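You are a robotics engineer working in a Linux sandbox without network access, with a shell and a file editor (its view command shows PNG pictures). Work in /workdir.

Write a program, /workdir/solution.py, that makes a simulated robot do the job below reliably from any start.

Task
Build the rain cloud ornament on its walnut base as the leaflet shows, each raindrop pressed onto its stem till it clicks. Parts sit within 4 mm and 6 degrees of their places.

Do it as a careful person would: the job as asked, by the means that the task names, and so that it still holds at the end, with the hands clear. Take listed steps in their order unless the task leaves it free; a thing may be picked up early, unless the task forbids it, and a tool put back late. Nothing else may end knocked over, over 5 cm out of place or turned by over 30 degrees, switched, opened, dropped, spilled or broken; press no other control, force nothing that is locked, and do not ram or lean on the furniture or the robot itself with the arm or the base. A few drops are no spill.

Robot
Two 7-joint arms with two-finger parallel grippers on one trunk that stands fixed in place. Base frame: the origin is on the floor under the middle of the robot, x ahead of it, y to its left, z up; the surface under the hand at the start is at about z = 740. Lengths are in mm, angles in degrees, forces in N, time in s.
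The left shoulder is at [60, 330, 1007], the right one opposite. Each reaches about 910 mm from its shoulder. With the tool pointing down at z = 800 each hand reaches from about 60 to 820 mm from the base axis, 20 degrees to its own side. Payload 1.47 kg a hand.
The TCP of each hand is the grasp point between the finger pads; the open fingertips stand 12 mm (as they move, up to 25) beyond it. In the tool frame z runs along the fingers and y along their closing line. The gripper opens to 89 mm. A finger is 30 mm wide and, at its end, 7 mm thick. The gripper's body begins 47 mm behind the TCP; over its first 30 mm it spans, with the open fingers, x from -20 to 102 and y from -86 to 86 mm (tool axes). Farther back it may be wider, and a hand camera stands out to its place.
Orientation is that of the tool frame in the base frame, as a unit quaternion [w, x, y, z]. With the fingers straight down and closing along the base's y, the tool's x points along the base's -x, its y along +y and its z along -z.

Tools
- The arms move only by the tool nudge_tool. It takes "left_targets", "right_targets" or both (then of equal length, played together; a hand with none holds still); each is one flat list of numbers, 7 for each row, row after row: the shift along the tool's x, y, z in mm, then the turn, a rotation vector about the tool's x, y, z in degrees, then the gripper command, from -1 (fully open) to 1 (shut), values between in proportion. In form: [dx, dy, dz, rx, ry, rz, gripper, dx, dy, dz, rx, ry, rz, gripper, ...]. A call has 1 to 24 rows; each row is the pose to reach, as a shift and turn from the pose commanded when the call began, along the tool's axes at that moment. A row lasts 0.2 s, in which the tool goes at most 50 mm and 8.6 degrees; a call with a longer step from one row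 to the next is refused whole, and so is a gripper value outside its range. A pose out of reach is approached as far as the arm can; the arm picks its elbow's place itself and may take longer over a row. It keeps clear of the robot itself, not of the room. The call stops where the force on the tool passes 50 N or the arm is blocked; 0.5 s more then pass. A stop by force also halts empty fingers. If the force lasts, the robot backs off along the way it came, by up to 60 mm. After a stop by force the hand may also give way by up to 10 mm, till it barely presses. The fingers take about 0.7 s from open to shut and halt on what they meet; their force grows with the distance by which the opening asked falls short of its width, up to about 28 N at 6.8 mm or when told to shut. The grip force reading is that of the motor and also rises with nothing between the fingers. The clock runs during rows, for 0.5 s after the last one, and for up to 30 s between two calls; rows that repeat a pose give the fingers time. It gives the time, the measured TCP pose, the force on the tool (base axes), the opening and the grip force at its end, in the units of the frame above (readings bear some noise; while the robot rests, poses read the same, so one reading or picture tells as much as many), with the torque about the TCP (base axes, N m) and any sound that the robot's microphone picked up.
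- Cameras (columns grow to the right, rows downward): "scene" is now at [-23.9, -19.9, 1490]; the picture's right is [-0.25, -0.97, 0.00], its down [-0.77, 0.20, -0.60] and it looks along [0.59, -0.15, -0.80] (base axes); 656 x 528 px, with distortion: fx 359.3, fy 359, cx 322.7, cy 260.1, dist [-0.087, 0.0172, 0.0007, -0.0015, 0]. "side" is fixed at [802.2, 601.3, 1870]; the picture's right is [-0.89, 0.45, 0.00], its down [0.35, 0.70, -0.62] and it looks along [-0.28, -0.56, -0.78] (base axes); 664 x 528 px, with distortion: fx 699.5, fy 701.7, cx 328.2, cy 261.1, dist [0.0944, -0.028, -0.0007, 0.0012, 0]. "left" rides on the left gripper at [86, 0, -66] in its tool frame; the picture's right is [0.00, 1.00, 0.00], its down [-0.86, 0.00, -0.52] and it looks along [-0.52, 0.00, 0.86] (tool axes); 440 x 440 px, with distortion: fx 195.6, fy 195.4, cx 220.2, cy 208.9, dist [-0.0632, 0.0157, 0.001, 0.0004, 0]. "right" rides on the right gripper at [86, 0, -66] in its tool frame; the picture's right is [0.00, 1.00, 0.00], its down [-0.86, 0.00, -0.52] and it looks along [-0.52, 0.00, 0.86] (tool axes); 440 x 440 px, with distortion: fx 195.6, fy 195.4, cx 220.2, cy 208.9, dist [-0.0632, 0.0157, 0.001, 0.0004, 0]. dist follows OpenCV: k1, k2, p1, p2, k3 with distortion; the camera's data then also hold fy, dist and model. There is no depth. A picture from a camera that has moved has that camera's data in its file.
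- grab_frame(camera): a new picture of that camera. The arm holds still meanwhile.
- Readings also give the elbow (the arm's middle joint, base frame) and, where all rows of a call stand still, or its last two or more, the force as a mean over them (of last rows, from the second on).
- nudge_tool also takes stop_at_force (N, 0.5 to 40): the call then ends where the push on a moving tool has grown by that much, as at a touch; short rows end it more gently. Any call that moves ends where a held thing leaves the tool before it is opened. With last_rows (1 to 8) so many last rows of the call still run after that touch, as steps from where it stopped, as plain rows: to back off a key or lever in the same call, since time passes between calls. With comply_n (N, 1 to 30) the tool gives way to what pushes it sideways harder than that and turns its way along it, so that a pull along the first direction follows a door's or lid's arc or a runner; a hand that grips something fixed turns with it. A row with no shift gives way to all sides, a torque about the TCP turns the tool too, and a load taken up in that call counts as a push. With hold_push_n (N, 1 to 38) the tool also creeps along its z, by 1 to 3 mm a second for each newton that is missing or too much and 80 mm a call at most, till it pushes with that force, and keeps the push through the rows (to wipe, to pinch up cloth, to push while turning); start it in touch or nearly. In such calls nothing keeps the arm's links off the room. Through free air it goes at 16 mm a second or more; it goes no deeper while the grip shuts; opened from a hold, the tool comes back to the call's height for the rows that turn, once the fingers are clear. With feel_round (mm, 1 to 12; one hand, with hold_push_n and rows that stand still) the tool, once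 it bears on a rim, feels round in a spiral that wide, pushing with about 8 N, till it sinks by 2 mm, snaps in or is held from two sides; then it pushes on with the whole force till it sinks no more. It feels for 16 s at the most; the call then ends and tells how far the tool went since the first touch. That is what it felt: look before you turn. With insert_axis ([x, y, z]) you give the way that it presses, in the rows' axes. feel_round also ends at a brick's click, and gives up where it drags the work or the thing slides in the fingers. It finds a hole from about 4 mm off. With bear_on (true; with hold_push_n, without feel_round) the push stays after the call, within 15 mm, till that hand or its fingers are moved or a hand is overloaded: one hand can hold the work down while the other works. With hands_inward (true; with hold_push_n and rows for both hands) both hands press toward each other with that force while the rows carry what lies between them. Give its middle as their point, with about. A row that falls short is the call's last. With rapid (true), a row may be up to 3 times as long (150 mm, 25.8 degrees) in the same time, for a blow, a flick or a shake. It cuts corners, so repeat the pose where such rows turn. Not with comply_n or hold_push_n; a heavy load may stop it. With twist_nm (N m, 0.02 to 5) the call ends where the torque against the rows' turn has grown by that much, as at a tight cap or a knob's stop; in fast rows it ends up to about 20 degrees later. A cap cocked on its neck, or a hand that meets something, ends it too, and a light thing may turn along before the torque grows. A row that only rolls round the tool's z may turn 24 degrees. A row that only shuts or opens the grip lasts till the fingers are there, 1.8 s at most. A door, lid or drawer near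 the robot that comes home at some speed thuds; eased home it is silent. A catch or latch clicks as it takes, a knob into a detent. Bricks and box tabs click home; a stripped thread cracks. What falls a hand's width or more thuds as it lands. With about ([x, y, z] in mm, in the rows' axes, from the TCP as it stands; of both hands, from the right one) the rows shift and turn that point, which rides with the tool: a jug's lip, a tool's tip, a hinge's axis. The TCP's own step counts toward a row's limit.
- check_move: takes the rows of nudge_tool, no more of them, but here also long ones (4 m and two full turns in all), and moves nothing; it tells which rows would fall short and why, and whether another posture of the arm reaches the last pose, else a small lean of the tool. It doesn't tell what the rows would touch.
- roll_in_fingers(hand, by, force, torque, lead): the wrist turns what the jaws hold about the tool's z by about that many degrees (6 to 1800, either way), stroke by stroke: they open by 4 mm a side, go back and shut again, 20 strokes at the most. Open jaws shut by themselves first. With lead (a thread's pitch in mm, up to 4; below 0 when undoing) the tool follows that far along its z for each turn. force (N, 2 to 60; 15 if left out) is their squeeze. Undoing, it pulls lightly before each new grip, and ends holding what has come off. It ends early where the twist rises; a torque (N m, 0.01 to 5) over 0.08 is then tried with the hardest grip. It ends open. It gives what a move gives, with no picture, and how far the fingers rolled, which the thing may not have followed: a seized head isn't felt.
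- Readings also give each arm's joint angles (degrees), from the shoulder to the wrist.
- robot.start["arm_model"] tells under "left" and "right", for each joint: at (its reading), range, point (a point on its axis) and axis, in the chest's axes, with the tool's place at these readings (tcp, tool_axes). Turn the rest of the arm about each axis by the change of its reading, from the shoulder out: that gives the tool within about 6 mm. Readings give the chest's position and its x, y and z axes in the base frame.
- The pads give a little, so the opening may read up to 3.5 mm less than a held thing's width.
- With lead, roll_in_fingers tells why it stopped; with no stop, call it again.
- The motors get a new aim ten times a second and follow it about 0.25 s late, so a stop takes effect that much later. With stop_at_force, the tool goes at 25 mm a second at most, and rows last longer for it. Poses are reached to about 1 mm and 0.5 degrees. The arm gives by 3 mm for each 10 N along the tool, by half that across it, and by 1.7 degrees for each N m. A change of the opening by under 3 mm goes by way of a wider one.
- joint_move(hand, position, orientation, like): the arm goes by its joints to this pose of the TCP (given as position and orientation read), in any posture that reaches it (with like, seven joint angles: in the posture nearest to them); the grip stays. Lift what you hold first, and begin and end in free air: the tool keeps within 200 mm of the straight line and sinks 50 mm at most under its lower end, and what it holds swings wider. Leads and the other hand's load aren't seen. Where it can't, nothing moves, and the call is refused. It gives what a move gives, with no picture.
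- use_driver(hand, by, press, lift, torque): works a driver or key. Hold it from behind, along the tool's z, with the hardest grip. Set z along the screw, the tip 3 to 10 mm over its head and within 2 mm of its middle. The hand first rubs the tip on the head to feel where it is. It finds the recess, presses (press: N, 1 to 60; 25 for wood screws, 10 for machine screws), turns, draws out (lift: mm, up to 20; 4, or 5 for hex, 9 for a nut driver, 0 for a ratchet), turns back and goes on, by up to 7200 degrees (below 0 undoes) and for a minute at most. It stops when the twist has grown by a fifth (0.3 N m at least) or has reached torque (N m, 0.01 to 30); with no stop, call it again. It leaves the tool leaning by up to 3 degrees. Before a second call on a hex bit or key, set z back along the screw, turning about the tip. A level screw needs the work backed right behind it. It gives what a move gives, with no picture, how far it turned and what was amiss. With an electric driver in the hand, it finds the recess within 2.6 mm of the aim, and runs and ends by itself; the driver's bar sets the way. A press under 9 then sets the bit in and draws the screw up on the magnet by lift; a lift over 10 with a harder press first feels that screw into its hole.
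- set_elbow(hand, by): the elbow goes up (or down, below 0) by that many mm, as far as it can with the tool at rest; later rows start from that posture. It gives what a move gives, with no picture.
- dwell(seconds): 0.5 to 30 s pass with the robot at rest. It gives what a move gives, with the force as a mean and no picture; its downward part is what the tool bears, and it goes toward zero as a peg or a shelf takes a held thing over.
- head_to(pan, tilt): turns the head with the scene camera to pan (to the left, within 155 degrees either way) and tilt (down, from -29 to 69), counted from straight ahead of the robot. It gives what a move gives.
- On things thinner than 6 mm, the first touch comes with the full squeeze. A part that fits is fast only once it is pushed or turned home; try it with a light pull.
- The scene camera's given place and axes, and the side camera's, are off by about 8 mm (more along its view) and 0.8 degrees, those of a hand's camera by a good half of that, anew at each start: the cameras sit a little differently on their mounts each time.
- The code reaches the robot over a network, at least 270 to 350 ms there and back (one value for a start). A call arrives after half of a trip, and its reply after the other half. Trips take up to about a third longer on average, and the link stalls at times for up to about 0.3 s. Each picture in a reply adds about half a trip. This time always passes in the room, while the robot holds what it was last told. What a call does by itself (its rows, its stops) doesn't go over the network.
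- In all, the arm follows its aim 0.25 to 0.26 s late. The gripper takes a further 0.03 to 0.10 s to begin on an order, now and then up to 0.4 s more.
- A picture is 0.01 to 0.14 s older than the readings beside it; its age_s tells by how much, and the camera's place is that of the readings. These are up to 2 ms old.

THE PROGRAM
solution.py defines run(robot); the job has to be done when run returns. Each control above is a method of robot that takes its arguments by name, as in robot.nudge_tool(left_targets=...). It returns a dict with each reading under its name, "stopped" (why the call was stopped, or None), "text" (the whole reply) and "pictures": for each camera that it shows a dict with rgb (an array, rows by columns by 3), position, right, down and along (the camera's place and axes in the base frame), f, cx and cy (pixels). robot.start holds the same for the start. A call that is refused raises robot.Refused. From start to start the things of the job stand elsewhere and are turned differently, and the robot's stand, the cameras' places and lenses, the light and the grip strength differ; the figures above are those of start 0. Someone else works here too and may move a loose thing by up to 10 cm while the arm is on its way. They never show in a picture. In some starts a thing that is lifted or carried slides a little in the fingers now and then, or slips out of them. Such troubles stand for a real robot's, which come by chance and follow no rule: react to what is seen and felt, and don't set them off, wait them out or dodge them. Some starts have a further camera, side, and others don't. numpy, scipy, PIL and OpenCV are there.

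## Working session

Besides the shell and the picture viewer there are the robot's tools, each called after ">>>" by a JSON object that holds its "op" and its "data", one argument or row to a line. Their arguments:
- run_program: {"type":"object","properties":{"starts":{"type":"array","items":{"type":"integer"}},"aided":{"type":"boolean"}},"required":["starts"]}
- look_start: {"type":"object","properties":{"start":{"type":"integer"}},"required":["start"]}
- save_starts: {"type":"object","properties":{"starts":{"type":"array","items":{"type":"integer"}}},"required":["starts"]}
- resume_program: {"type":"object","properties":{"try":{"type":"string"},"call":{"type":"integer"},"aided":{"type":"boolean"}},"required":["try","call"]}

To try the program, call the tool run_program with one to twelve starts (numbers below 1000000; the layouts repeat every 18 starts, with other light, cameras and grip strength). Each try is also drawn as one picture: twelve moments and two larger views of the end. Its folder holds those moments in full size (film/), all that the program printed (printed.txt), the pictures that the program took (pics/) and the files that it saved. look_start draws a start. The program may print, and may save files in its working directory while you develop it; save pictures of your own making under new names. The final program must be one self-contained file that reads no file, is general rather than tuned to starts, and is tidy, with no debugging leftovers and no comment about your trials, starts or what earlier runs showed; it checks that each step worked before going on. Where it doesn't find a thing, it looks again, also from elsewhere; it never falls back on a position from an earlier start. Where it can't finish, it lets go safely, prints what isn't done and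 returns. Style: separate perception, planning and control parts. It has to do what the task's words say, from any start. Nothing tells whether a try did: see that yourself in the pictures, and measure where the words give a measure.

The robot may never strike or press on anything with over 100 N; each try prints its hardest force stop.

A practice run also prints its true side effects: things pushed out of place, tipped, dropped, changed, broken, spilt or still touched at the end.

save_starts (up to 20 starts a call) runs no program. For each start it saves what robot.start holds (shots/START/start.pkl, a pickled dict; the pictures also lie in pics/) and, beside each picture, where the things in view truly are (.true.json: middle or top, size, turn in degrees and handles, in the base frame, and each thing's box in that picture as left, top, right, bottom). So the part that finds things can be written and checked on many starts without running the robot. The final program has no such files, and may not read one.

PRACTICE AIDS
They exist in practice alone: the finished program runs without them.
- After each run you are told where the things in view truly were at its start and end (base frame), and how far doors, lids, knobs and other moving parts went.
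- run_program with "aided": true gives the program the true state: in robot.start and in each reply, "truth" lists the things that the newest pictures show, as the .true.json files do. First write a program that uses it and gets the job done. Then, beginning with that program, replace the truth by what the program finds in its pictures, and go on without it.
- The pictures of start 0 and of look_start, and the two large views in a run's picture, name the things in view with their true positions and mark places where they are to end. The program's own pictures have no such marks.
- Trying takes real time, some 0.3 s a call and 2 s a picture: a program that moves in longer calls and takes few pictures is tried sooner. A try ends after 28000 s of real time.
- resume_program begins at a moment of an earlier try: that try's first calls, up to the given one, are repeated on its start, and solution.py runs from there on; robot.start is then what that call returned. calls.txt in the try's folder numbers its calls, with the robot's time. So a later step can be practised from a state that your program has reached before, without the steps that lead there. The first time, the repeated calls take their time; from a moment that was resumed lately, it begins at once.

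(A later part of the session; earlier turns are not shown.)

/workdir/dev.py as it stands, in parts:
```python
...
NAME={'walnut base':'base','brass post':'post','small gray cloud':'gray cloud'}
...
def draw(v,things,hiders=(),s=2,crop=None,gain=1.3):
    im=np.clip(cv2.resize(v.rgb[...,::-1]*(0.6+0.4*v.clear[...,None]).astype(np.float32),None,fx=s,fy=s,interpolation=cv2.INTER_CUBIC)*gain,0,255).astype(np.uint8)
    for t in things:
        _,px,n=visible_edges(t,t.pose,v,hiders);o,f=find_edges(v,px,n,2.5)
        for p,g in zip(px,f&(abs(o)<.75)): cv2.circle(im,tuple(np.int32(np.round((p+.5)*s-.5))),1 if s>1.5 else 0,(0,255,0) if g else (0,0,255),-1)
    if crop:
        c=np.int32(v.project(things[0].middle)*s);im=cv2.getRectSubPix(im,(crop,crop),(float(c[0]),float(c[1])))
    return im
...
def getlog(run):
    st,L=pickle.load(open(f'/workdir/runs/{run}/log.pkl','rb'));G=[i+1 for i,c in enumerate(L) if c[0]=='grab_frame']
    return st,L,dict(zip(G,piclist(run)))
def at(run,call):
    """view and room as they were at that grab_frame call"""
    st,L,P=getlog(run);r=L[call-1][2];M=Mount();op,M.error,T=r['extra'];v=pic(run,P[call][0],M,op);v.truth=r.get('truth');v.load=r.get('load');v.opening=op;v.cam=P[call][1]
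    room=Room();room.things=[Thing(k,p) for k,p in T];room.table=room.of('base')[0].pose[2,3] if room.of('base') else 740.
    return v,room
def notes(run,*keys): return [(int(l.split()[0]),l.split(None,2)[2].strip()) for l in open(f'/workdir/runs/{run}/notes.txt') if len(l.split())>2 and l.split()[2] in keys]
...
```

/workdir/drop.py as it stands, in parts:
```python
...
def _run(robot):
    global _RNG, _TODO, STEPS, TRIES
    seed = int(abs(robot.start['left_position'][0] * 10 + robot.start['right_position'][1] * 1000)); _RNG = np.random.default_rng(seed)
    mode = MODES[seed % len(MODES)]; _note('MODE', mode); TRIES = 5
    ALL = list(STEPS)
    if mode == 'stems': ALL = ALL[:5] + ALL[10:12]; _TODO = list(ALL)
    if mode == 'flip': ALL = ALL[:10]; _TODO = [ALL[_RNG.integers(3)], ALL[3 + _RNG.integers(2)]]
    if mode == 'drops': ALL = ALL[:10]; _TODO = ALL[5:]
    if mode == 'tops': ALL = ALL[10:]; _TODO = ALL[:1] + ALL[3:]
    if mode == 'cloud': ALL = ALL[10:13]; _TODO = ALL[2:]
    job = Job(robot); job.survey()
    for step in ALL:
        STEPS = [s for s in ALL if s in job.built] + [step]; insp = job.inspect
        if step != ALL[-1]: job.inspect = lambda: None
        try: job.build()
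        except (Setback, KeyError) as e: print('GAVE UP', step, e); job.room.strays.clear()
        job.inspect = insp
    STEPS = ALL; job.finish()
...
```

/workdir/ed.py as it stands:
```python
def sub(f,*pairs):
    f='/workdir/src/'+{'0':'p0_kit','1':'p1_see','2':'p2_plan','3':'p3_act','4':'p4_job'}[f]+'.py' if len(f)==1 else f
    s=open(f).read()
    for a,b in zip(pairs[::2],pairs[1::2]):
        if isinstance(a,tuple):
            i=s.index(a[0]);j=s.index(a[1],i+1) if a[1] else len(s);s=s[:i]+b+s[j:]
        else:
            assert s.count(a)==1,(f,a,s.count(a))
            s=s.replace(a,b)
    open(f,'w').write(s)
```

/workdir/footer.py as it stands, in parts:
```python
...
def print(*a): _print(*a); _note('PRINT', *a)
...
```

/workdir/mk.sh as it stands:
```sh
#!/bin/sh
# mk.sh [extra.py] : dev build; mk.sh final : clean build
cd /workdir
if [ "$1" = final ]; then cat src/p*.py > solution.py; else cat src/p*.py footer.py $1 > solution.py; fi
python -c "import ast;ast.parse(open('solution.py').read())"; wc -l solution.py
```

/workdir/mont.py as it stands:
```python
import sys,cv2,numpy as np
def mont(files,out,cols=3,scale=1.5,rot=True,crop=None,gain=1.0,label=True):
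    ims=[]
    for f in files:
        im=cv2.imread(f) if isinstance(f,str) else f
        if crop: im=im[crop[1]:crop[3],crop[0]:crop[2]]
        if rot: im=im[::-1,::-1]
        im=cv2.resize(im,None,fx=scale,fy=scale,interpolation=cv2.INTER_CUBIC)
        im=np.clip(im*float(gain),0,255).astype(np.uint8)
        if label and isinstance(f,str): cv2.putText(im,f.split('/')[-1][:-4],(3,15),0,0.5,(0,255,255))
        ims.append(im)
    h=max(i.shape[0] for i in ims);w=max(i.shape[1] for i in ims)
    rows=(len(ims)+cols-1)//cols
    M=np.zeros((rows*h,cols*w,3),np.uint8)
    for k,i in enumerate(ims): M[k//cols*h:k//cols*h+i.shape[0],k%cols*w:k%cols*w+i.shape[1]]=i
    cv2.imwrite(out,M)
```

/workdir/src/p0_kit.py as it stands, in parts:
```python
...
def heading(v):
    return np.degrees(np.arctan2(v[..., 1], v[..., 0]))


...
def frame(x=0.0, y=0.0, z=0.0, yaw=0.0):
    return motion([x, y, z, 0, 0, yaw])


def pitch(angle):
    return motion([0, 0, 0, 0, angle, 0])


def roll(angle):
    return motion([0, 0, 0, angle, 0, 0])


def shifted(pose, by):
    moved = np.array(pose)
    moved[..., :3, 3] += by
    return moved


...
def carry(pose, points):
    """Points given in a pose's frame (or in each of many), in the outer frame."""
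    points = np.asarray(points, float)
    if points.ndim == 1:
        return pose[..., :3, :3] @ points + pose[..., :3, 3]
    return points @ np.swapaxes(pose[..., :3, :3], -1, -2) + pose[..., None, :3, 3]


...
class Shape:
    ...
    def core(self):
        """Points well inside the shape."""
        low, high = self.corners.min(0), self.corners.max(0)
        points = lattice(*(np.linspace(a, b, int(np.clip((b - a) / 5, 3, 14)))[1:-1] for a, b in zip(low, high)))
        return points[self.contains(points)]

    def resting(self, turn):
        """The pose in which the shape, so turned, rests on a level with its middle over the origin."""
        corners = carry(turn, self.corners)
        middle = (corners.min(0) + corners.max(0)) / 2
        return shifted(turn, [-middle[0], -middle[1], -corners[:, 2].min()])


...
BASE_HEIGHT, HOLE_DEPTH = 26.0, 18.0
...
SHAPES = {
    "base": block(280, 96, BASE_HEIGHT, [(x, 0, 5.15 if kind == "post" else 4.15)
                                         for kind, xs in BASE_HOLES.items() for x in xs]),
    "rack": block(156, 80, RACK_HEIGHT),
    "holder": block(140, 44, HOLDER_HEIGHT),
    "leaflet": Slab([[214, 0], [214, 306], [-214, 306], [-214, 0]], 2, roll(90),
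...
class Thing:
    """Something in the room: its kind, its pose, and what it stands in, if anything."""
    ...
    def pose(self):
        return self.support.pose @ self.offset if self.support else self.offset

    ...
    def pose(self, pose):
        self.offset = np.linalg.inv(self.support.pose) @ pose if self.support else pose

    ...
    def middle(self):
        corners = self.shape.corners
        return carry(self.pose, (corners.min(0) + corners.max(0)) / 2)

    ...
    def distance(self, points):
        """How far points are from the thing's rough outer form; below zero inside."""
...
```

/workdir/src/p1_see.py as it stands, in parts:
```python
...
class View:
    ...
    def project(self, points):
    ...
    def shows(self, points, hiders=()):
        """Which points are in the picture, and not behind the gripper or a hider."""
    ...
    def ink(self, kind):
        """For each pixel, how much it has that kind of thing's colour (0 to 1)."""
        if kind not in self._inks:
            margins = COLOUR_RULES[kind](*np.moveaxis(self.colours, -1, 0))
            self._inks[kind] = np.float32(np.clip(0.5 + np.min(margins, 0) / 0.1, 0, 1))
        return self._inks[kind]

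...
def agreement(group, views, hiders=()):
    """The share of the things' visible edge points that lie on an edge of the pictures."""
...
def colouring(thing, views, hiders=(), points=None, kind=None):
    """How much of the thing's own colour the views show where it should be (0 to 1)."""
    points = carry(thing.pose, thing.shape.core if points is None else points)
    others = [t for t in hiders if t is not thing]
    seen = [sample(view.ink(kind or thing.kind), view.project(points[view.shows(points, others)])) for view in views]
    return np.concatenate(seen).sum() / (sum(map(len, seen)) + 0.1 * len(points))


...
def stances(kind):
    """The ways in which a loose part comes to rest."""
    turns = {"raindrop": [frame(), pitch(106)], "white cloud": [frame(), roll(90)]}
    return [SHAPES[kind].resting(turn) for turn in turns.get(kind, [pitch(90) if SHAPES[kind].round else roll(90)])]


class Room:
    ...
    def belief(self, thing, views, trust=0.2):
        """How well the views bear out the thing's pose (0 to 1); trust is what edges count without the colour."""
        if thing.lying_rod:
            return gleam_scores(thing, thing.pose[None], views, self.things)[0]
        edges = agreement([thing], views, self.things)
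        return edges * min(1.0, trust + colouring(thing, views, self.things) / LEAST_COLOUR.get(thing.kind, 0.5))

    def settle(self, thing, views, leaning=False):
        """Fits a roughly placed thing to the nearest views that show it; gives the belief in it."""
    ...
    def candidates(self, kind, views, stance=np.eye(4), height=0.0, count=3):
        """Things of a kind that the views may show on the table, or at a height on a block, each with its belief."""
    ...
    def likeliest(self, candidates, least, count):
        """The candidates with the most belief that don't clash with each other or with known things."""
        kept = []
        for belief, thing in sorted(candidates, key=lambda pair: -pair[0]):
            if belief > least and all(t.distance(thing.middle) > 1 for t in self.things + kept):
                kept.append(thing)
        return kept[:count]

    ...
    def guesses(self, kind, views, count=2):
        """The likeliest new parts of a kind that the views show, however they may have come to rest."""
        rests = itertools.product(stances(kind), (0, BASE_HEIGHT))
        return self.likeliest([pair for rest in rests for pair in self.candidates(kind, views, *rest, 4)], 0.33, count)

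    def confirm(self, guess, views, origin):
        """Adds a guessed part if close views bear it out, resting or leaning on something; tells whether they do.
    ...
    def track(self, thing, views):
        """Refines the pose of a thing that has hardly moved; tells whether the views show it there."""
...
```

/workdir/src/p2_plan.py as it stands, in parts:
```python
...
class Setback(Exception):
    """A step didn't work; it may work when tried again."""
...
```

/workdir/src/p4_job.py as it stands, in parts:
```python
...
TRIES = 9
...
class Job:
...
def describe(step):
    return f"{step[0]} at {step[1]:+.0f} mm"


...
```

View /tmp/m.png

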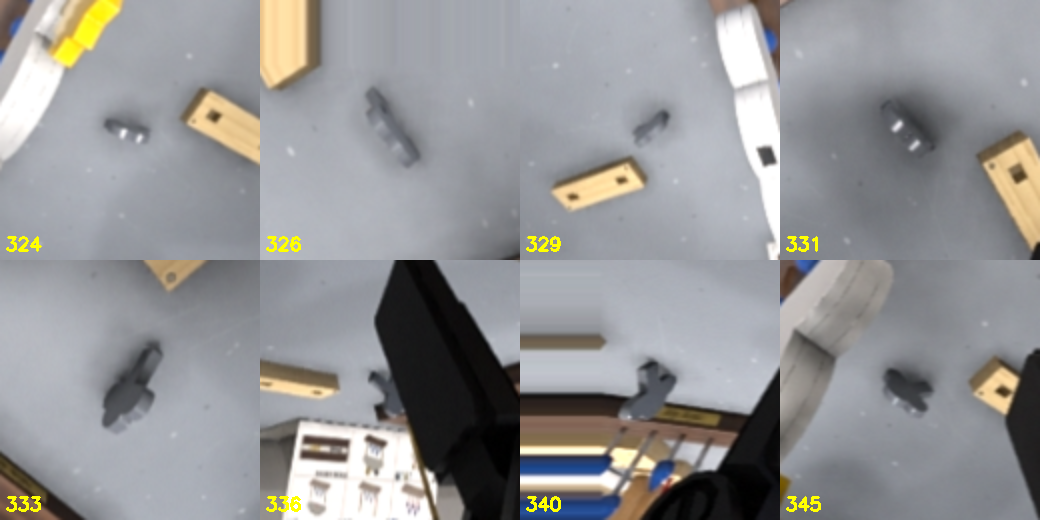

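```bash
cd /workdir && cat > e30.py <<'EOF'
from ed import sub
sub('1',
('    turns = {"raindrop": [frame(), pitch(106)]','class Room:'),
'''    turns = {"raindrop": [frame(), pitch(106)], "white cloud": [frame(), roll(90)],
             "sun": [roll(90), pitch(67)], "gray cloud": [roll(90), pitch(57)]}
    return [SHAPES[kind].resting(turn) for turn in turns.get(kind, [pitch(90)])]


''')
sub('4',
'''class NoClick(Setback):''','''class Missing(Setback):
    """A part is nowhere on the table."""


class NoClick(Setback):''',
'raise Setback(f"no loose {kind} is to be seen")','raise Missing(f"no loose {kind} is to be seen")',
'''                setbacks[step] += 1
                if setbacks[step] == TRIES:
                    raise Setback(f"the {describe(step)} failed {TRIES} times") from setback
''','''                setbacks[step] += TRIES / 2 if isinstance(setback, Missing) else 1
                if setbacks[step] >= TRIES:
                    raise Setback(f"the {describe(step)} failed again and again") from setback
''')
EOF
python e30.py; cat > t4.py <<'EOF'
from dev import *
run,kind,groups=eval(sys.argv[1])
for g in groups:
    V=[at(run,c) for c in g];room=V[0][1];V=[v for v,_ in V];t0=time.time()
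    tr=[t for v in V for t in v.truth if NAME.get(t['name'],t['name'])==kind][:1]
    G=room.guesses(kind,V);print(run,g,[(t.middle.round(),int(np.degrees(np.arccos(t.pose[2,2]))),int(heading(t.pose[:3,1])),round(room.belief(t,V),2)) for t in G],[(t['centre'],t['yaw'],t['tilt']) for t in tr],round(time.time()-t0))
    if G and room.confirm(G[0],V,G[0].middle):
        t=room.things[-1];print('   conf',t.middle.round(),int(np.degrees(np.arccos(t.pose[2,2]))),int(heading(t.pose[:3,1])),round(room.belief(t,V),2),[room.track(t,[v]) for v in V])
EOF
export OMP_NUM_THREADS=1; python - <<'EOF'
from dev import *
print([k for k in sorted(getlog('034_start3')[2]) if 318<k<345])
EOF
python t4.py "'036_start101','gray cloud',[(331,333),(331,333,345)]"
```

```text
[320, 322, 326, 328, 330, 332, 334, 336, 338, 340, 343]
036_start101 (331, 333) [(array([ 226., -783.,  746.]), 89, -62, np.float64(0.49))] [([531.0, -325.0, 764.0], -78.0, 57)] 3
036_start101 (331, 333, 345) [(array([ 655., -123.,  772.]), 89, 179, np.float64(0.41)), (array([ 226., -783.,  746.]), 89, -62, np.float64(0.48))] [([531.0, -325.0, 764.0], -78.0, 57)] 4
```

```bash
cd /workdir && sed -n '/^def sections/,/^def /p;/def ink/,/def /p' src/p1_see.py | head -48; grep -n -A3 '"gray cloud"' src/p1_see.py | head -30; cat > t5.py <<'EOF'
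from dev import *
run,kind,g=eval(sys.argv[1])
V=[at(run,c) for c in g];room=V[0][1];V=[v for v,_ in V]
tr=[t for v in V for t in v.truth if NAME.get(t['name'],t['name'])==kind][0];print(tr)
S=stances(kind)[1]
print([(round(b,2),t.middle.round()) for b,t in room.candidates(kind,V,S,0,4)])
ims=[]
for y in (0,180):
    t=Thing(kind,frame(0,0,room.table,tr['yaw']+y)@S);t.pose=shifted(t.pose,(tr['centre']-t.middle)*[1,1,0]);b0=room.belief(t,V)
    print(y,b0,room.settle(t,V),agreement([t],V,room.things),colouring(t,V,room.things),t.middle)
    ims+=[draw(v,[t],room.things,3,220) for v in V]
for v in V:
    p=v.project(t.middle);im=cv2.getRectSubPix(np.float32(v.ink(kind))*255,(73,73),(float(p[0]),float(p[1])));ims.append(cv2.cvtColor(np.uint8(cv2.resize(im,(220,220))),cv2.COLOR_GRAY2BGR))
n=len(V);cv2.imwrite('/tmp/m.png',np.vstack([np.hstack(ims[i:i+n]) for i in range(0,3*n,n)]))
EOF
python t5.py "'036_start101','gray cloud',(331,333,345)"
```

```text
    def ink(self, kind):
        """For each pixel, how much it has that kind of thing's colour (0 to 1)."""
        if kind not in self._inks:
            margins = COLOUR_RULES[kind](*np.moveaxis(self.colours, -1, 0))
            self._inks[kind] = np.float32(np.clip(0.5 + np.min(margins, 0) / 0.1, 0, 1))
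        return self._inks[kind]

    def edge_field(self, blur):
def sections(kind, stance):
    """Level cuts through a thing's top: the height, the places on it, and those just beside it."""
    if kind == "leaflet":
        row, ends = np.arange(-207, 208, 3.0), np.r_[-247:-219:3.0, 220:248:3.0]
        cuts = [(z, lattice(row, [z * 0.577]), lattice(ends, [z * 0.577])) for z in (60, 130)]
        return cuts + [(0, lattice(row, [6, 10]), lattice(row, [-12, -20]))]
    corners = carry(stance, SHAPES[kind].corners)
    xs, ys = (np.arange(low - 18, high + 19, 2.0) for low, high in zip(corners.min(0)[:2], corners.max(0)))
    zs = np.arange(0.5, corners[:, 2].max(), 1.5)
    solid = SHAPES[kind].contains(local(stance, lattice(xs, ys, zs))).reshape(len(xs), len(ys), -1)
    gap, nearest = ndimage.distance_transform_edt(~solid.any(2), 2.0, return_indices=True)
    top = (solid * zs).max(2)[tuple(nearest)].ravel()
    places, gap = lattice(xs, ys), gap.ravel()
    levels = np.unique(np.round(np.quantile(top[gap == 0], [0.15, 0.5, 0.85]) / 4) * 4)
    if kind == "raindrop":
        return [(14, places[gap == 0], places[(gap > 5) & (gap < 18)])]
    cuts = [(z, places[(gap == 0) & (abs(top - z) < 7)], places[(gap > 5) & (gap < 18) & (abs(top - z) < 7)])
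            for z in levels]
    return [cut for cut in cuts if len(cut[2])]


def spot(kind, views, level, known=(), stance=np.eye(4), count=1, area=True):
143:    "gray cloud": dull_gray,
144-    "short stem": polished_steel,
145-    "long stem": polished_steel,
146-    "raindrop": lambda light, red, blue: (blue - 0.25, -red - 0.15),
--
435:LEAST_COLOUR = {"white cloud": 0.15, "gray cloud": 0.15}
436-LEAST_BELIEF = {"base": 0.65, "raindrop": 0.65}  # half the edges still fit a shifted base or a toppled raindrop
437-# Known things that need not be blanked out while looking for a kind, as it can't be taken for them.
438-UNLIKE = {"raindrop": ("base", "rack", "holder", "white cloud", "short stem", "long stem", "post"),
--
440:          "gray cloud": ("base",), "short stem": ("base",), "long stem": ("base",)}
441-
442-
443-def stances(kind):
--
446:             "sun": [roll(90), pitch(67)], "gray cloud": [roll(90), pitch(57)]}
447-    return [SHAPES[kind].resting(turn) for turn in turns.get(kind, [pitch(90)])]
448-
449-
--
537:        found = self.likeliest(found, 0.48 if guess.kind == "gray cloud" else 0.55, 1)
538-        if found and found[0].lying_rod and (origin - found[0].middle) @ found[0].pose[:3, 2] > 0:
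539-            found[0].pose = found[0].end_for_end(found[0].pose)
540-        self.things += found
{'name': 'small gray cloud', 'centre': [531.0, -325.0, 764.0], 'size': [62.0, 10.0, 66.0], 'yaw': -78.0, 'tilt': 57, 'foot_top_z': [720.0, 807.0]}
[(np.float64(0.05), array([ 377., -110.,  765.])), (np.float64(0.28), array([ 263., -691.,  765.])), (np.float64(0.15), array([ 399., -120.,  765.])), (np.float64(0.37), array([ 685., -144.,  765.]))]
0 0.32547169811320753 0.36556603773584906 0.36556603773584906 0.91427886 [ 537.8  -315.64  765.36]
180 0.6353211009174312 0.7505827505827506 0.7505827505827506 0.960574 [ 530.28 -326.19  765.36]
```

View /tmp/m.png

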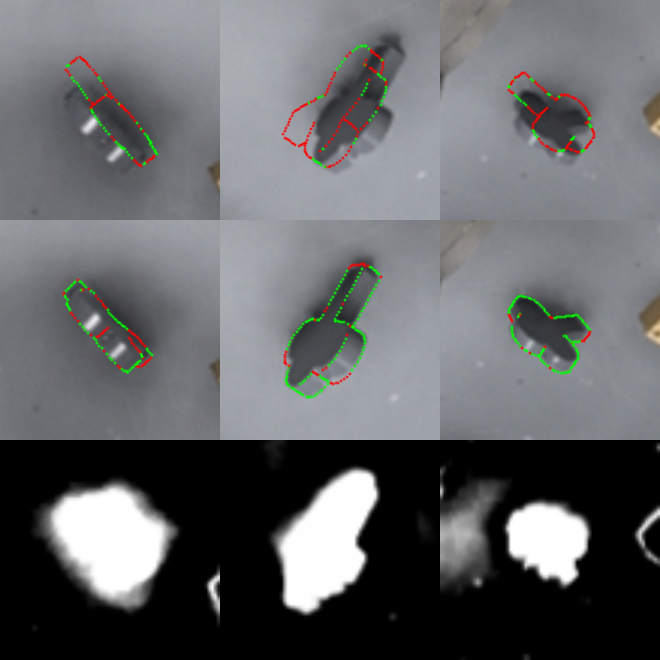

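```bash
cd /workdir && cat > e31.py <<'EOF'
from ed import sub
sub('1',
'np.arange(low - 18, high + 19, 2.0)','np.arange(low - 36, high + 37, 2.0)',
'''    if kind == "raindrop":
        return [(14,''','''    if on_edge(kind, stance):
        return [(28, places[solid[..., np.searchsorted(zs, 28)].ravel()], places[(gap > 22) & (gap < 35)])]
    if kind == "raindrop":
        return [(14,''',
'''def sections(kind, stance):''','''def on_edge(kind, stance):
    return kind in ("sun", "gray cloud") and abs(stance[2, 1]) < 0.5


def sections(kind, stance):''',
'''        return [(self.settle(thing, views), thing) for thing in found]
''','''        if on_edge(kind, stance):
            found = [Thing(kind, thing.pose @ np.linalg.inv(stance) @ frame(yaw=yaw) @ stance)
                     for thing in found for yaw in range(0, 360, 45)]
        return [(self.settle(thing, views), thing) for thing in found]
''',
'''        rests = itertools.product(stances(kind), (0, BASE_HEIGHT))
''','''        rests = [(stance, z) for stance in stances(kind) for z in (0, BASE_HEIGHT) if not (z and on_edge(kind, stance))]
''')
EOF
python e31.py; export OMP_NUM_THREADS=1; python t4.py "'036_start101','gray cloud',[(331,333),(331,333,345),(324,329)]" & python t4.py "'034_start3','sun',[(320,322),(326,328),(326,328,330)]"; wait
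```

```text
036_start101 (331, 333) [(array([ 530., -326.,  765.]), 57, -167, np.float64(0.73)), (array([ 542., -328.,  765.]), 57, 9, np.float64(0.45))] [([531.0, -325.0, 764.0], -78.0, 57)] 4
   conf [ 530. -327.  765.] 57 -168 0.72 [np.True_, np.True_]
036_start101 (331, 333, 345) [(array([ 530., -326.,  765.]), 57, -168, np.float64(0.76)), (array([ 239., -714.,  765.]), 57, -34, np.float64(0.52))] [([531.0, -325.0, 764.0], -78.0, 57)] 5
   conf [ 530. -326.  765.] 57 -168 0.76 [np.True_, np.True_, np.True_]
036_start101 (324, 329) [(array([ 530., -326.,  765.]), 56, -167, np.float64(0.83)), (array([ 538., -324.,  765.]), 57, 173, np.float64(0.48))] [([531.0, -325.0, 764.0], -78.0, 57)] 4
   conf [ 530. -326.  765.] 57 -167 0.83 [np.True_, np.True_]
034_start3 (320, 322) [(array([360.,   0., 764.]), 67, -179, np.float64(0.78)), (array([350.,   3., 745.]), 89, -83, np.float64(0.41))] [([360.0, 1.0, 764.0], -90.0, 66)] 5
   conf [360.   0. 764.] 67 -179 0.78 [np.True_, np.True_]
034_start3 (326, 328) [(array([360.,  -0., 764.]), 67, -179, np.float64(0.7))] [([360.0, 1.0, 764.0], -90.0, 66)] 5
   conf [360.  -0. 764.] 67 -179 0.71 [np.True_, np.True_]
034_start3 (326, 328, 330) [(array([360.,  22., 764.]), 67, 0, np.float64(0.37))] [([360.0, 1.0, 764.0], -90.0, 66)] 7
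```

```bash
cd /workdir && cat > e32.py <<'EOF'
from ed import sub
sub('1',
'''            found = [Thing(kind, thing.pose @ np.linalg.inv(stance) @ frame(yaw=yaw) @ stance)
                     for thing in found for yaw in range(0, 360, 45)]
''','''            bulk = SHAPES[kind].core.mean(0)
            found = [Thing(kind, frame(*carry(thing.pose, bulk), yaw) @ shifted(thing.pose, -carry(thing.pose, bulk)))
                     for thing in found for yaw in range(0, 360, 45)]
''',
'''            if belief > least and all(t.distance(thing.middle) > 1 for t in self.things + kept):
''','''            sunk = carry(thing.pose, thing.shape.skin)[:, 2].min() < self.table - 5
            if belief > least and not sunk and all(t.distance(thing.middle) > 1 for t in self.things + kept):
''',
"that don't clash with each other or with known things.","that don't clash with each other, the table or known things.")
EOF
python e32.py; export OMP_NUM_THREADS=1; python t4.py "'036_start101','gray cloud',[(331,333),(331,333,345),(324,329)]" | cut -c1-120 & python t4.py "'034_start3','sun',[(320,322),(326,328),(326,328,330)]" | cut -c1-120; wait
sed -i "s/^MODES = .*/MODES = ['plates']/; s/    if mode == 'cloud':/    if mode == 'plates': ALL = ALL[10:]; _TODO = ALL[3:]\n    if mode == 'cloud':/" drop.py
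cat >> drop.py <<'EOF'
_sweep = Job.sweep
Job.sweep = lambda s, around: itertools.islice(_sweep(s, around), 3)
EOF
./mk.sh drop.py
```

```text
036_start101 (331, 333) [(array([ 530., -326.,  765.]), 57, -168, np.float64(0.72)), (array([ 542., -328.,  765.]), 57, 
   conf [ 530. -327.  765.] 57 -167 0.72 [np.True_, np.True_]
036_start101 (331, 333, 345) [(array([ 530., -326.,  765.]), 56, -168, np.float64(0.76)), (array([ 234., -721.,  765.]),
   conf [ 530. -326.  765.] 57 -168 0.75 [np.True_, np.True_, np.True_]
036_start101 (324, 329) [(array([ 530., -326.,  765.]), 57, -167, np.float64(0.83)), (array([ 538., -324.,  765.]), 56, 
   conf [ 529. -327.  765.] 57 -171 0.66 [np.True_, np.True_]
034_start3 (320, 322) [(array([360.,   0., 764.]), 67, -179, np.float64(0.78)), (array([350.,   3., 745.]), 89, -83, np.
   conf [360.   0. 764.] 67 -179 0.78 [np.True_, np.True_]
034_start3 (326, 328) [(array([360.,  -0., 764.]), 67, -179, np.float64(0.7))] [([360.0, 1.0, 764.0], -90.0, 66)] 5
   conf [360.  -0. 764.] 67 -179 0.7 [np.True_, np.True_]
034_start3 (326, 328, 330) [(array([360.,   1., 764.]), 66, -179, np.float64(0.74))] [([360.0, 1.0, 764.0], -90.0, 66)] 
   conf [360.   0. 764.] 67 -179 0.75 [np.True_, np.True_, np.True_]
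2342 solution.py
```

>>> {"op": "run_program", "data": {
  "starts": [0,2,4,9,12,14],
  "aided": true
}}

```text
start 0: the program ran to its end; ended at 920 s after 336 calls; force stops 0; side effects: none; picture: runs/037_start0/film.png
truly, at the start (base frame, mm): walnut base middle [422.0, -240.0, 753.0], turned -168.0 degrees; brass post middle [642.0, 110.0, 832.0], turned -90.0 degrees; brass post middle [642.0, -10.0, 832.0], turned -90.0 degrees; short stem middle [598.0, 90.0, 775.0], turned -90.0 degrees; long stem middle [642.0, 70.0, 795.0], turned -90.0 degrees; short stem middle [598.0, 50.0, 775.0], turned -90.0 degrees; long stem middle [642.0, 30.0, 795.0], turned -90.0 degrees; short stem middle [598.0, 10.0, 775.0], turned -90.0 degrees; white cloud middle [707.0, -408.0, 793.0], turned -86.0 degrees; small gray cloud middle [540.0, -410.0, 779.0], turned -90.0 degrees; sun middle [540.0, -500.0, 790.0], turned -90.0 degrees; raindrop middle [605.0, -239.0, 758.0], turned -68.0 degrees; raindrop middle [466.0, 200.0, 758.0], turned -175.0 degrees; raindrop middle [630.0, -181.0, 758.0], turned 31.0 degrees; raindrop middle [494.0, 98.0, 758.0], turned -146.0 degrees; raindrop middle [503.0, -86.0, 758.0], turned 9.0 degrees
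truly, at the end (base frame, mm): walnut base middle [422.0, -240.0, 753.0], turned -168.0 degrees; brass post middle [314.0, -263.0, 835.0], turned -2.0 degrees; brass post middle [530.0, -217.0, 835.0], turned -93.0 degrees; short stem middle [598.0, 90.0, 775.0], turned -90.0 degrees; long stem middle [642.0, 70.0, 795.0], turned -90.0 degrees; short stem middle [598.0, 50.0, 775.0], turned -90.0 degrees; long stem middle [642.0, 30.0, 795.0], turned -90.0 degrees; short stem middle [598.0, 10.0, 775.0], turned -90.0 degrees; white cloud middle [422.0, -240.0, 956.0], turned -168.0 degrees; small gray cloud middle [480.0, -227.0, 1002.0], turned -168.0 degrees; sun middle [364.0, -252.0, 1013.0], turned 12.0 degrees; raindrop middle [605.0, -239.0, 758.0], turned -68.0 degrees; raindrop middle [466.0, 200.0, 758.0], turned -175.0 degrees; raindrop middle [630.0, -181.0, 758.0], turned 31.0 degrees; raindrop middle [494.0, 98.0, 758.0], turned -146.0 degrees; raindrop middle [503.0, -86.0, 758.0], turned 9.0 degrees
sun at +60 mm: the sun slipped out of the fingers
gray cloud at -60 mm: the gray cloud slipped out of the fingers
t 919.9 cpu 131

start 2: the program ran to its end; ended at 640 s after 244 calls; force stops 0; side effects: none; picture: runs/037_start2/film.png
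truly, at the start (base frame, mm): walnut base middle [581.0, -189.0, 753.0], turned -92.0 degrees; brass post middle [642.0, 110.0, 832.0], turned -90.0 degrees; brass post middle [642.0, -10.0, 832.0], turned -90.0 degrees; short stem middle [598.0, 90.0, 775.0], turned -90.0 degrees; long stem middle [642.0, 70.0, 795.0], turned -90.0 degrees; short stem middle [598.0, 50.0, 775.0], turned -90.0 degrees; long stem middle [642.0, 30.0, 795.0], turned -90.0 degrees; short stem middle [598.0, 10.0, 775.0], turned -90.0 degrees; white cloud middle [721.0, -431.0, 793.0], turned -95.0 degrees; small gray cloud middle [540.0, -410.0, 779.0], turned -90.0 degrees; sun middle [540.0, -500.0, 790.0], turned -90.0 degrees; raindrop middle [680.0, -74.0, 758.0], turned 48.0 degrees; raindrop middle [525.0, 88.0, 758.0], turned -23.0 degrees; raindrop middle [363.0, -98.0, 758.0], turned -77.0 degrees; raindrop middle [424.0, -130.0, 758.0], turned -19.0 degrees; raindrop middle [397.0, -320.0, 758.0], turned 35.0 degrees
truly, at the end (base frame, mm): walnut base middle [581.0, -189.0, 753.0], turned -92.0 degrees; brass post middle [578.0, -299.0, 835.0], turned -122.0 degrees; brass post middle [586.0, -79.0, 835.0], turned -91.0 degrees; short stem middle [598.0, 90.0, 775.0], turned -90.0 degrees; long stem middle [642.0, 70.0, 795.0], turned -90.0 degrees; short stem middle [598.0, 50.0, 775.0], turned -90.0 degrees; long stem middle [642.0, 30.0, 795.0], turned -90.0 degrees; short stem middle [598.0, 10.0, 775.0], turned -90.0 degrees; white cloud middle [582.0, -189.0, 956.0], turned -92.0 degrees; small gray cloud middle [585.0, -129.0, 1002.0], turned -92.0 degrees; sun middle [581.0, -384.0, 764.0], turned -80.0 degrees; raindrop middle [680.0, -74.0, 758.0],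 turned 48.0 degrees; raindrop middle [525.0, 88.0, 758.0], turned -23.0 degrees; raindrop middle [363.0, -98.0, 758.0], turned -77.0 degrees; raindrop middle [424.0, -130.0, 758.0], turned -19.0 degrees; raindrop middle [397.0, -320.0, 758.0], turned 35.0 degrees
sun at +60 mm: the sun slipped out of the fingers
sun at +60 mm: no hand can get at the sun
sun at +60 mm: no hand can get at the sun
sun at +60 mm: no hand can get at the sun
sun at +60 mm: no hand can get at the sun
GAVE UP ('sun', 60.0) the sun at +60 mm failed again and again
gray cloud at -60 mm: the gray cloud slipped out of the fingers
t 639.7 cpu 102

start 4: the program ran to its end; ended at 1164 s after 418 calls; force stops 0; side effects: none; picture: runs/037_start4/film.png
truly, at the start (base frame, mm): walnut base middle [553.0, -214.0, 753.0], turned -80.0 degrees; brass post middle [642.0, 110.0, 832.0], turned -90.0 degrees; brass post middle [642.0, -10.0, 832.0], turned -90.0 degrees; short stem middle [598.0, 90.0, 775.0], turned -90.0 degrees; long stem middle [642.0, 70.0, 795.0], turned -90.0 degrees; short stem middle [598.0, 50.0, 775.0], turned -90.0 degrees; long stem middle [642.0, 30.0, 795.0], turned -90.0 degrees; short stem middle [598.0, 10.0, 775.0], turned -90.0 degrees; white cloud middle [702.0, -429.0, 793.0], turned -89.0 degrees; small gray cloud middle [540.0, -410.0, 779.0], turned -90.0 degrees; sun middle [540.0, -500.0, 790.0], turned -90.0 degrees; raindrop middle [701.0, -43.0, 758.0], turned 135.0 degrees; raindrop middle [482.0, 55.0, 758.0], turned 96.0 degrees; raindrop middle [394.0, -95.0, 758.0], turned -42.0 degrees; raindrop middle [709.0, -142.0, 758.0], turned 128.0 degrees; raindrop middle [420.0, -181.0, 758.0], turned 64.0 degrees
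truly, at the end (base frame, mm): walnut base middle [553.0, -214.0, 753.0], turned -80.0 degrees; brass post middle [573.0, -322.0, 835.0], turned -124.0 degrees; brass post middle [533.0, -106.0, 835.0], turned -94.0 degrees; short stem middle [598.0, 90.0, 775.0], turned -90.0 degrees; long stem middle [642.0, 70.0, 795.0], turned -90.0 degrees; short stem middle [598.0, 50.0, 775.0], turned -90.0 degrees; long stem middle [642.0, 30.0, 795.0], turned -90.0 degrees; short stem middle [598.0, 10.0, 775.0], turned -90.0 degrees; white cloud middle [553.0, -214.0, 956.0], turned -80.0 degrees; small gray cloud middle [529.0, -370.0, 759.0], turned -80.0 degrees; sun middle [565.0, -273.0, 1013.0], turned -80.0 degrees; raindrop middle [701.0, -43.0, 758.0], turned 135.0 degrees; raindrop middle [482.0, 55.0, 758.0], turned 96.0 degrees; raindrop middle [394.0, -95.0, 758.0], turned -42.0 degrees; raindrop middle [709.0, -142.0, 758.0], turned 128.0 degrees; raindrop middle [420.0, -181.0, 758.0], turned 64.0 degrees
sun at +60 mm: the sun slipped out of the fingers
gray cloud at -60 mm: the gray cloud slipped out of the fingers
gray cloud at -60 mm: no loose gray cloud is to be seen
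gray cloud at -60 mm: no loose gray cloud is to be seen
GAVE UP ('gray cloud', -60.0) the gray cloud at -60 mm failed again and again
t 1164.2 cpu 195

start 9: the program ran to its end; ended at 1046 s after 397 calls; force stops 0; side effects: none; picture: runs/037_start9/film.png
truly, at the start (base frame, mm): walnut base middle [379.0, -283.0, 753.0], turned -168.0 degrees; brass post middle [642.0, 110.0, 832.0], turned -90.0 degrees; brass post middle [642.0, -10.0, 832.0], turned -90.0 degrees; short stem middle [598.0, 90.0, 775.0], turned -90.0 degrees; long stem middle [642.0, 70.0, 795.0], turned -90.0 degrees; short stem middle [598.0, 50.0, 775.0], turned -90.0 degrees; long stem middle [642.0, 30.0, 795.0], turned -90.0 degrees; short stem middle [598.0, 10.0, 775.0], turned -90.0 degrees; white cloud middle [655.0, -443.0, 793.0], turned -114.0 degrees; small gray cloud middle [540.0, -410.0, 779.0], turned -90.0 degrees; sun middle [540.0, -500.0, 790.0], turned -90.0 degrees; raindrop middle [519.0, 102.0, 758.0], turned 158.0 degrees; raindrop middle [314.0, 17.0, 758.0], turned 112.0 degrees; raindrop middle [603.0, -245.0, 758.0], turned -25.0 degrees; raindrop middle [351.0, -155.0, 758.0], turned -169.0 degrees; raindrop middle [410.0, -57.0, 758.0], turned 91.0 degrees
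truly, at the end (base frame, mm): walnut base middle [379.0, -283.0, 753.0], turned -168.0 degrees; brass post middle [272.0, -306.0, 835.0], turned -2.0 degrees; brass post middle [487.0, -259.0, 835.0], turned -93.0 degrees; short stem middle [598.0, 90.0, 775.0], turned -90.0 degrees; long stem middle [642.0, 70.0, 795.0], turned -90.0 degrees; short stem middle [598.0, 50.0, 775.0], turned -90.0 degrees; long stem middle [642.0, 30.0, 795.0], turned -90.0 degrees; short stem middle [598.0, 10.0, 775.0], turned -90.0 degrees; white cloud middle [379.0, -283.0, 956.0], turned -168.0 degrees; small gray cloud middle [488.0, -517.0, 745.0], turned 41.0 degrees; sun middle [321.0, -295.0, 1013.0], turned -167.0 degrees; raindrop middle [519.0, 102.0, 758.0], turned 158.0 degrees; raindrop middle [314.0, 17.0, 758.0], turned 112.0 degrees; raindrop middle [603.0, -245.0, 758.0], turned -25.0 degrees; raindrop middle [351.0, -155.0, 758.0], turned -169.0 degrees; raindrop middle [410.0, -57.0, 758.0], turned 91.0 degrees
sun at +60 mm: the sun slipped out of the fingers
gray cloud at -60 mm: the gray cloud slipped out of the fingers
gray cloud at -60 mm: no loose gray cloud is to be seen
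gray cloud at -60 mm: no loose gray cloud is to be seen
GAVE UP ('gray cloud', -60.0) the gray cloud at -60 mm failed again and again
t 1045.5 cpu 174

start 12: the program ran to its end; ended at 955 s after 333 calls; force stops 0; side effects: none; picture: runs/037_start12/film.png
truly, at the start (base frame, mm): walnut base middle [570.0, -326.0, 753.0], turned 179.0 degrees; brass post middle [692.0, 60.0, 832.0], turned -90.0 degrees; brass post middle [692.0, -60.0, 832.0], turned -90.0 degrees; short stem middle [648.0, 40.0, 775.0], turned -90.0 degrees; long stem middle [692.0, 20.0, 795.0], turned -90.0 degrees; short stem middle [648.0, 0.0, 775.0], turned -90.0 degrees; long stem middle [692.0, -20.0, 795.0], turned -90.0 degrees; short stem middle [648.0, -40.0, 775.0], turned -90.0 degrees; white cloud middle [675.0, -533.0, 793.0], turned -84.0 degrees; small gray cloud middle [590.0, -460.0, 779.0], turned -90.0 degrees; sun middle [590.0, -550.0, 790.0], turned -90.0 degrees; raindrop middle [456.0, -54.0, 758.0], turned -74.0 degrees; raindrop middle [549.0, -241.0, 758.0], turned -72.0 degrees; raindrop middle [596.0, -106.0, 758.0], turned 78.0 degrees; raindrop middle [683.0, -158.0, 758.0], turned 8.0 degrees; raindrop middle [534.0, -75.0, 758.0], turned -132.0 degrees
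truly, at the end (base frame, mm): walnut base middle [570.0, -326.0, 753.0], turned 179.0 degrees; brass post middle [459.0, -324.0, 835.0], turned -76.0 degrees; brass post middle [680.0, -327.0, 835.0], turned -121.0 degrees; short stem middle [648.0, 40.0, 775.0], turned -90.0 degrees; long stem middle [692.0, 20.0, 795.0], turned -90.0 degrees; short stem middle [648.0, 0.0, 775.0], turned -90.0 degrees; long stem middle [692.0, -20.0, 795.0], turned -90.0 degrees; short stem middle [648.0, -40.0, 775.0], turned -90.0 degrees; white cloud middle [570.0, -326.0, 956.0], turned 179.0 degrees; small gray cloud middle [630.0, -327.0, 1002.0], turned -1.0 degrees; sun middle [510.0, -324.0, 1013.0], turned 180.0 degrees; raindrop middle [456.0, -54.0, 758.0], turned -74.0 degrees; raindrop middle [549.0, -241.0, 758.0], turned -72.0 degrees; raindrop middle [596.0, -106.0, 758.0], turned 78.0 degrees; raindrop middle [683.0, -158.0, 758.0], turned 8.0 degrees; raindrop middle [534.0, -75.0, 758.0], turned -132.0 degrees
sun at +60 mm: the sun slipped out of the fingers
gray cloud at -60 mm: the gray cloud slipped out of the fingers
gray cloud at -60 mm: no hand can get at the gray cloud
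gray cloud at -60 mm: the fingers missed the gray cloud
t 955.2 cpu 171

start 14: the program ran to its end; ended at 575 s after 226 calls; force stops 0; side effects: none; picture: runs/037_start14/film.png
truly, at the start (base frame, mm): walnut base middle [570.0, -223.0, 753.0], turned -89.0 degrees; brass post middle [642.0, 60.0, 832.0], turned -90.0 degrees; brass post middle [642.0, -60.0, 832.0], turned -90.0 degrees; short stem middle [598.0, 40.0, 775.0], turned -90.0 degrees; long stem middle [642.0, 20.0, 795.0], turned -90.0 degrees; short stem middle [598.0, 0.0, 775.0], turned -90.0 degrees; long stem middle [642.0, -20.0, 795.0], turned -90.0 degrees; short stem middle [598.0, -40.0, 775.0], turned -90.0 degrees; white cloud middle [678.0, -417.0, 793.0], turned -90.0 degrees; small gray cloud middle [540.0, -460.0, 779.0], turned -90.0 degrees; sun middle [540.0, -550.0, 790.0], turned -90.0 degrees; raindrop middle [515.0, 135.0, 758.0], turned 175.0 degrees; raindrop middle [365.0, -8.0, 758.0], turned -49.0 degrees; raindrop middle [452.0, -38.0, 758.0], turned 21.0 degrees; raindrop middle [406.0, -177.0, 758.0], turned -158.0 degrees; raindrop middle [504.0, 52.0, 758.0], turned 150.0 degrees
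truly, at the end (base frame, mm): walnut base middle [570.0, -223.0, 753.0], turned -89.0 degrees; brass post middle [573.0, -333.0, 835.0], turned -120.0 degrees; brass post middle [568.0, -113.0, 835.0], turned -95.0 degrees; short stem middle [598.0, 40.0, 775.0], turned -90.0 degrees; long stem middle [642.0, 20.0, 795.0], turned -90.0 degrees; short stem middle [598.0, 0.0, 775.0], turned -90.0 degrees; long stem middle [642.0, -20.0, 795.0], turned -90.0 degrees; short stem middle [598.0, -40.0, 775.0], turned -90.0 degrees; white cloud middle [570.0, -223.0, 956.0], turned -89.0 degrees; small gray cloud middle [569.0, -163.0, 1002.0], turned 91.0 degrees; sun middle [572.0, -283.0, 1013.0], turned 91.0 degrees; raindrop middle [515.0, 135.0, 758.0], turned 175.0 degrees; raindrop middle [365.0, -8.0, 758.0], turned -49.0 degrees; raindrop middle [452.0, -38.0, 758.0], turned 21.0 degrees; raindrop middle [402.0, -180.0, 758.0], turned -148.0 degrees; raindrop middle [504.0, 52.0, 758.0], turned 150.0 degrees
sun at +60 mm: the sun slipped out of the fingers
gray cloud at -60 mm: the gray cloud slipped out of the fingers
t 575.2 cpu 52
```

```bash
cd /workdir && cat > t6.py <<'EOF'
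from dev import *
rows=[]
for run,tr in (('037_start4',[529,-370,759.]),('037_start9',[488,-517,745.])):
    st,L,P=getlog(run);c0=[c for c,t in notes(run,'SEARCH') if 'gray' in t][0];ims=[];inks=[];cs=[]
    for c in [k for k in sorted(P) if c0<k]:
        v,room=at(run,c);p=v.project(np.array(tr))
        if v.shows(np.array([tr]),room.things)[0] and len(ims)<7:
            im=cv2.getRectSubPix(np.clip(v.rgb[...,::-1]*1.4,0,255).astype(np.uint8),(110,110),(float(p[0]),float(p[1])));im=cv2.resize(im,(180,180));cv2.putText(im,str(c),(5,172),0,.6,(0,255,255),2);ims.append(im)
            im=cv2.getRectSubPix(np.float32(v.ink('gray cloud'))*255,(110,110),(float(p[0]),float(p[1])));inks.append(cv2.cvtColor(np.uint8(cv2.resize(im,(180,180))),cv2.COLOR_GRAY2BGR))
    print(run,[k for k in sorted(P) if c0<k][:16],[t for t in v.truth if 'gray' in t['name']])
    rows+=[np.hstack(ims),np.hstack(inks)]
cv2.imwrite('/tmp/m.png',np.vstack(rows))
EOF
python t6.py; sed -n '/^def dull_gray/,/^def /p' src/p1_see.py | head; sed -n '/^class View/,/def project/p' src/p1_see.py
```

```text
037_start4 [129, 131, 133, 135, 137, 140, 144, 146, 148, 150, 152, 154, 161, 165, 167, 170] [{'name': 'small gray cloud', 'centre': [529.0, -370.0, 759.0], 'size': [62.0, 10.0, 66.0], 'yaw': -80.0, 'tilt': 86, 'foot_top_z': [737.0, 781.0]}]
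037_start9 [139, 141, 143, 147, 149, 152, 156, 159, 161, 163, 165, 168, 170, 172, 175, 179] [{'name': 'small gray cloud', 'centre': [488.0, -517.0, 745.0], 'size': [62.0, 10.0, 66.0], 'yaw': 41.0, 'tilt': 90, 'foot_top_z': [740.0, 750.0]}]
def dull_gray(light, red, blue):
    """Without colour of its own, but brighter or darker than what lies around it."""
    around = cv2.medianBlur(np.uint8(np.clip(128 + 80 * light, 0, 255)), 61) / 80 - 1.6
    contrast = cv2.morphologyEx(np.float32(abs(light - around)), cv2.MORPH_CLOSE, np.ones((3, 3)))
    return contrast - 0.13, 0.17 - abs(red), 0.22 - abs(blue)


def polished_steel(light, red, blue):
class View:
    """A picture with its camera."""

    def __init__(self, picture, mount, opening=None):
        self.rgb = np.float32(picture["rgb"])
        self.mount = mount
        axes = np.array([picture["right"], picture["down"], picture["along"]], float).T
        self.stated = frame(*picture["position"])
        self.stated[:3, :3] = Rotation.from_matrix(axes).as_matrix()
        self.focal = np.array([picture["f"], picture.get("fy", picture["f"])], float)
        self.centre = np.array([picture["cx"], picture["cy"]], float)
        self.dist = np.r_[np.ravel(picture.get("dist", [])), np.zeros(5)][:5]
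        self.clear = np.zeros(self.rgb.shape[:2], np.uint8)
        self.clear[3:-3, 3:-3] = 1
        if opening is not None:
            self._mask_gripper(opening)
        self._inks, self._fields = {}, {}

    @property
    def pose(self):
        return self.stated @ motion(self.mount.error)

    @property
    def eye(self):
        return self.pose[:3, 3]

    @property
    def tool(self):
        return self.stated @ np.linalg.inv(CAMERA_ON_TOOL)

    def project(self, points):
```

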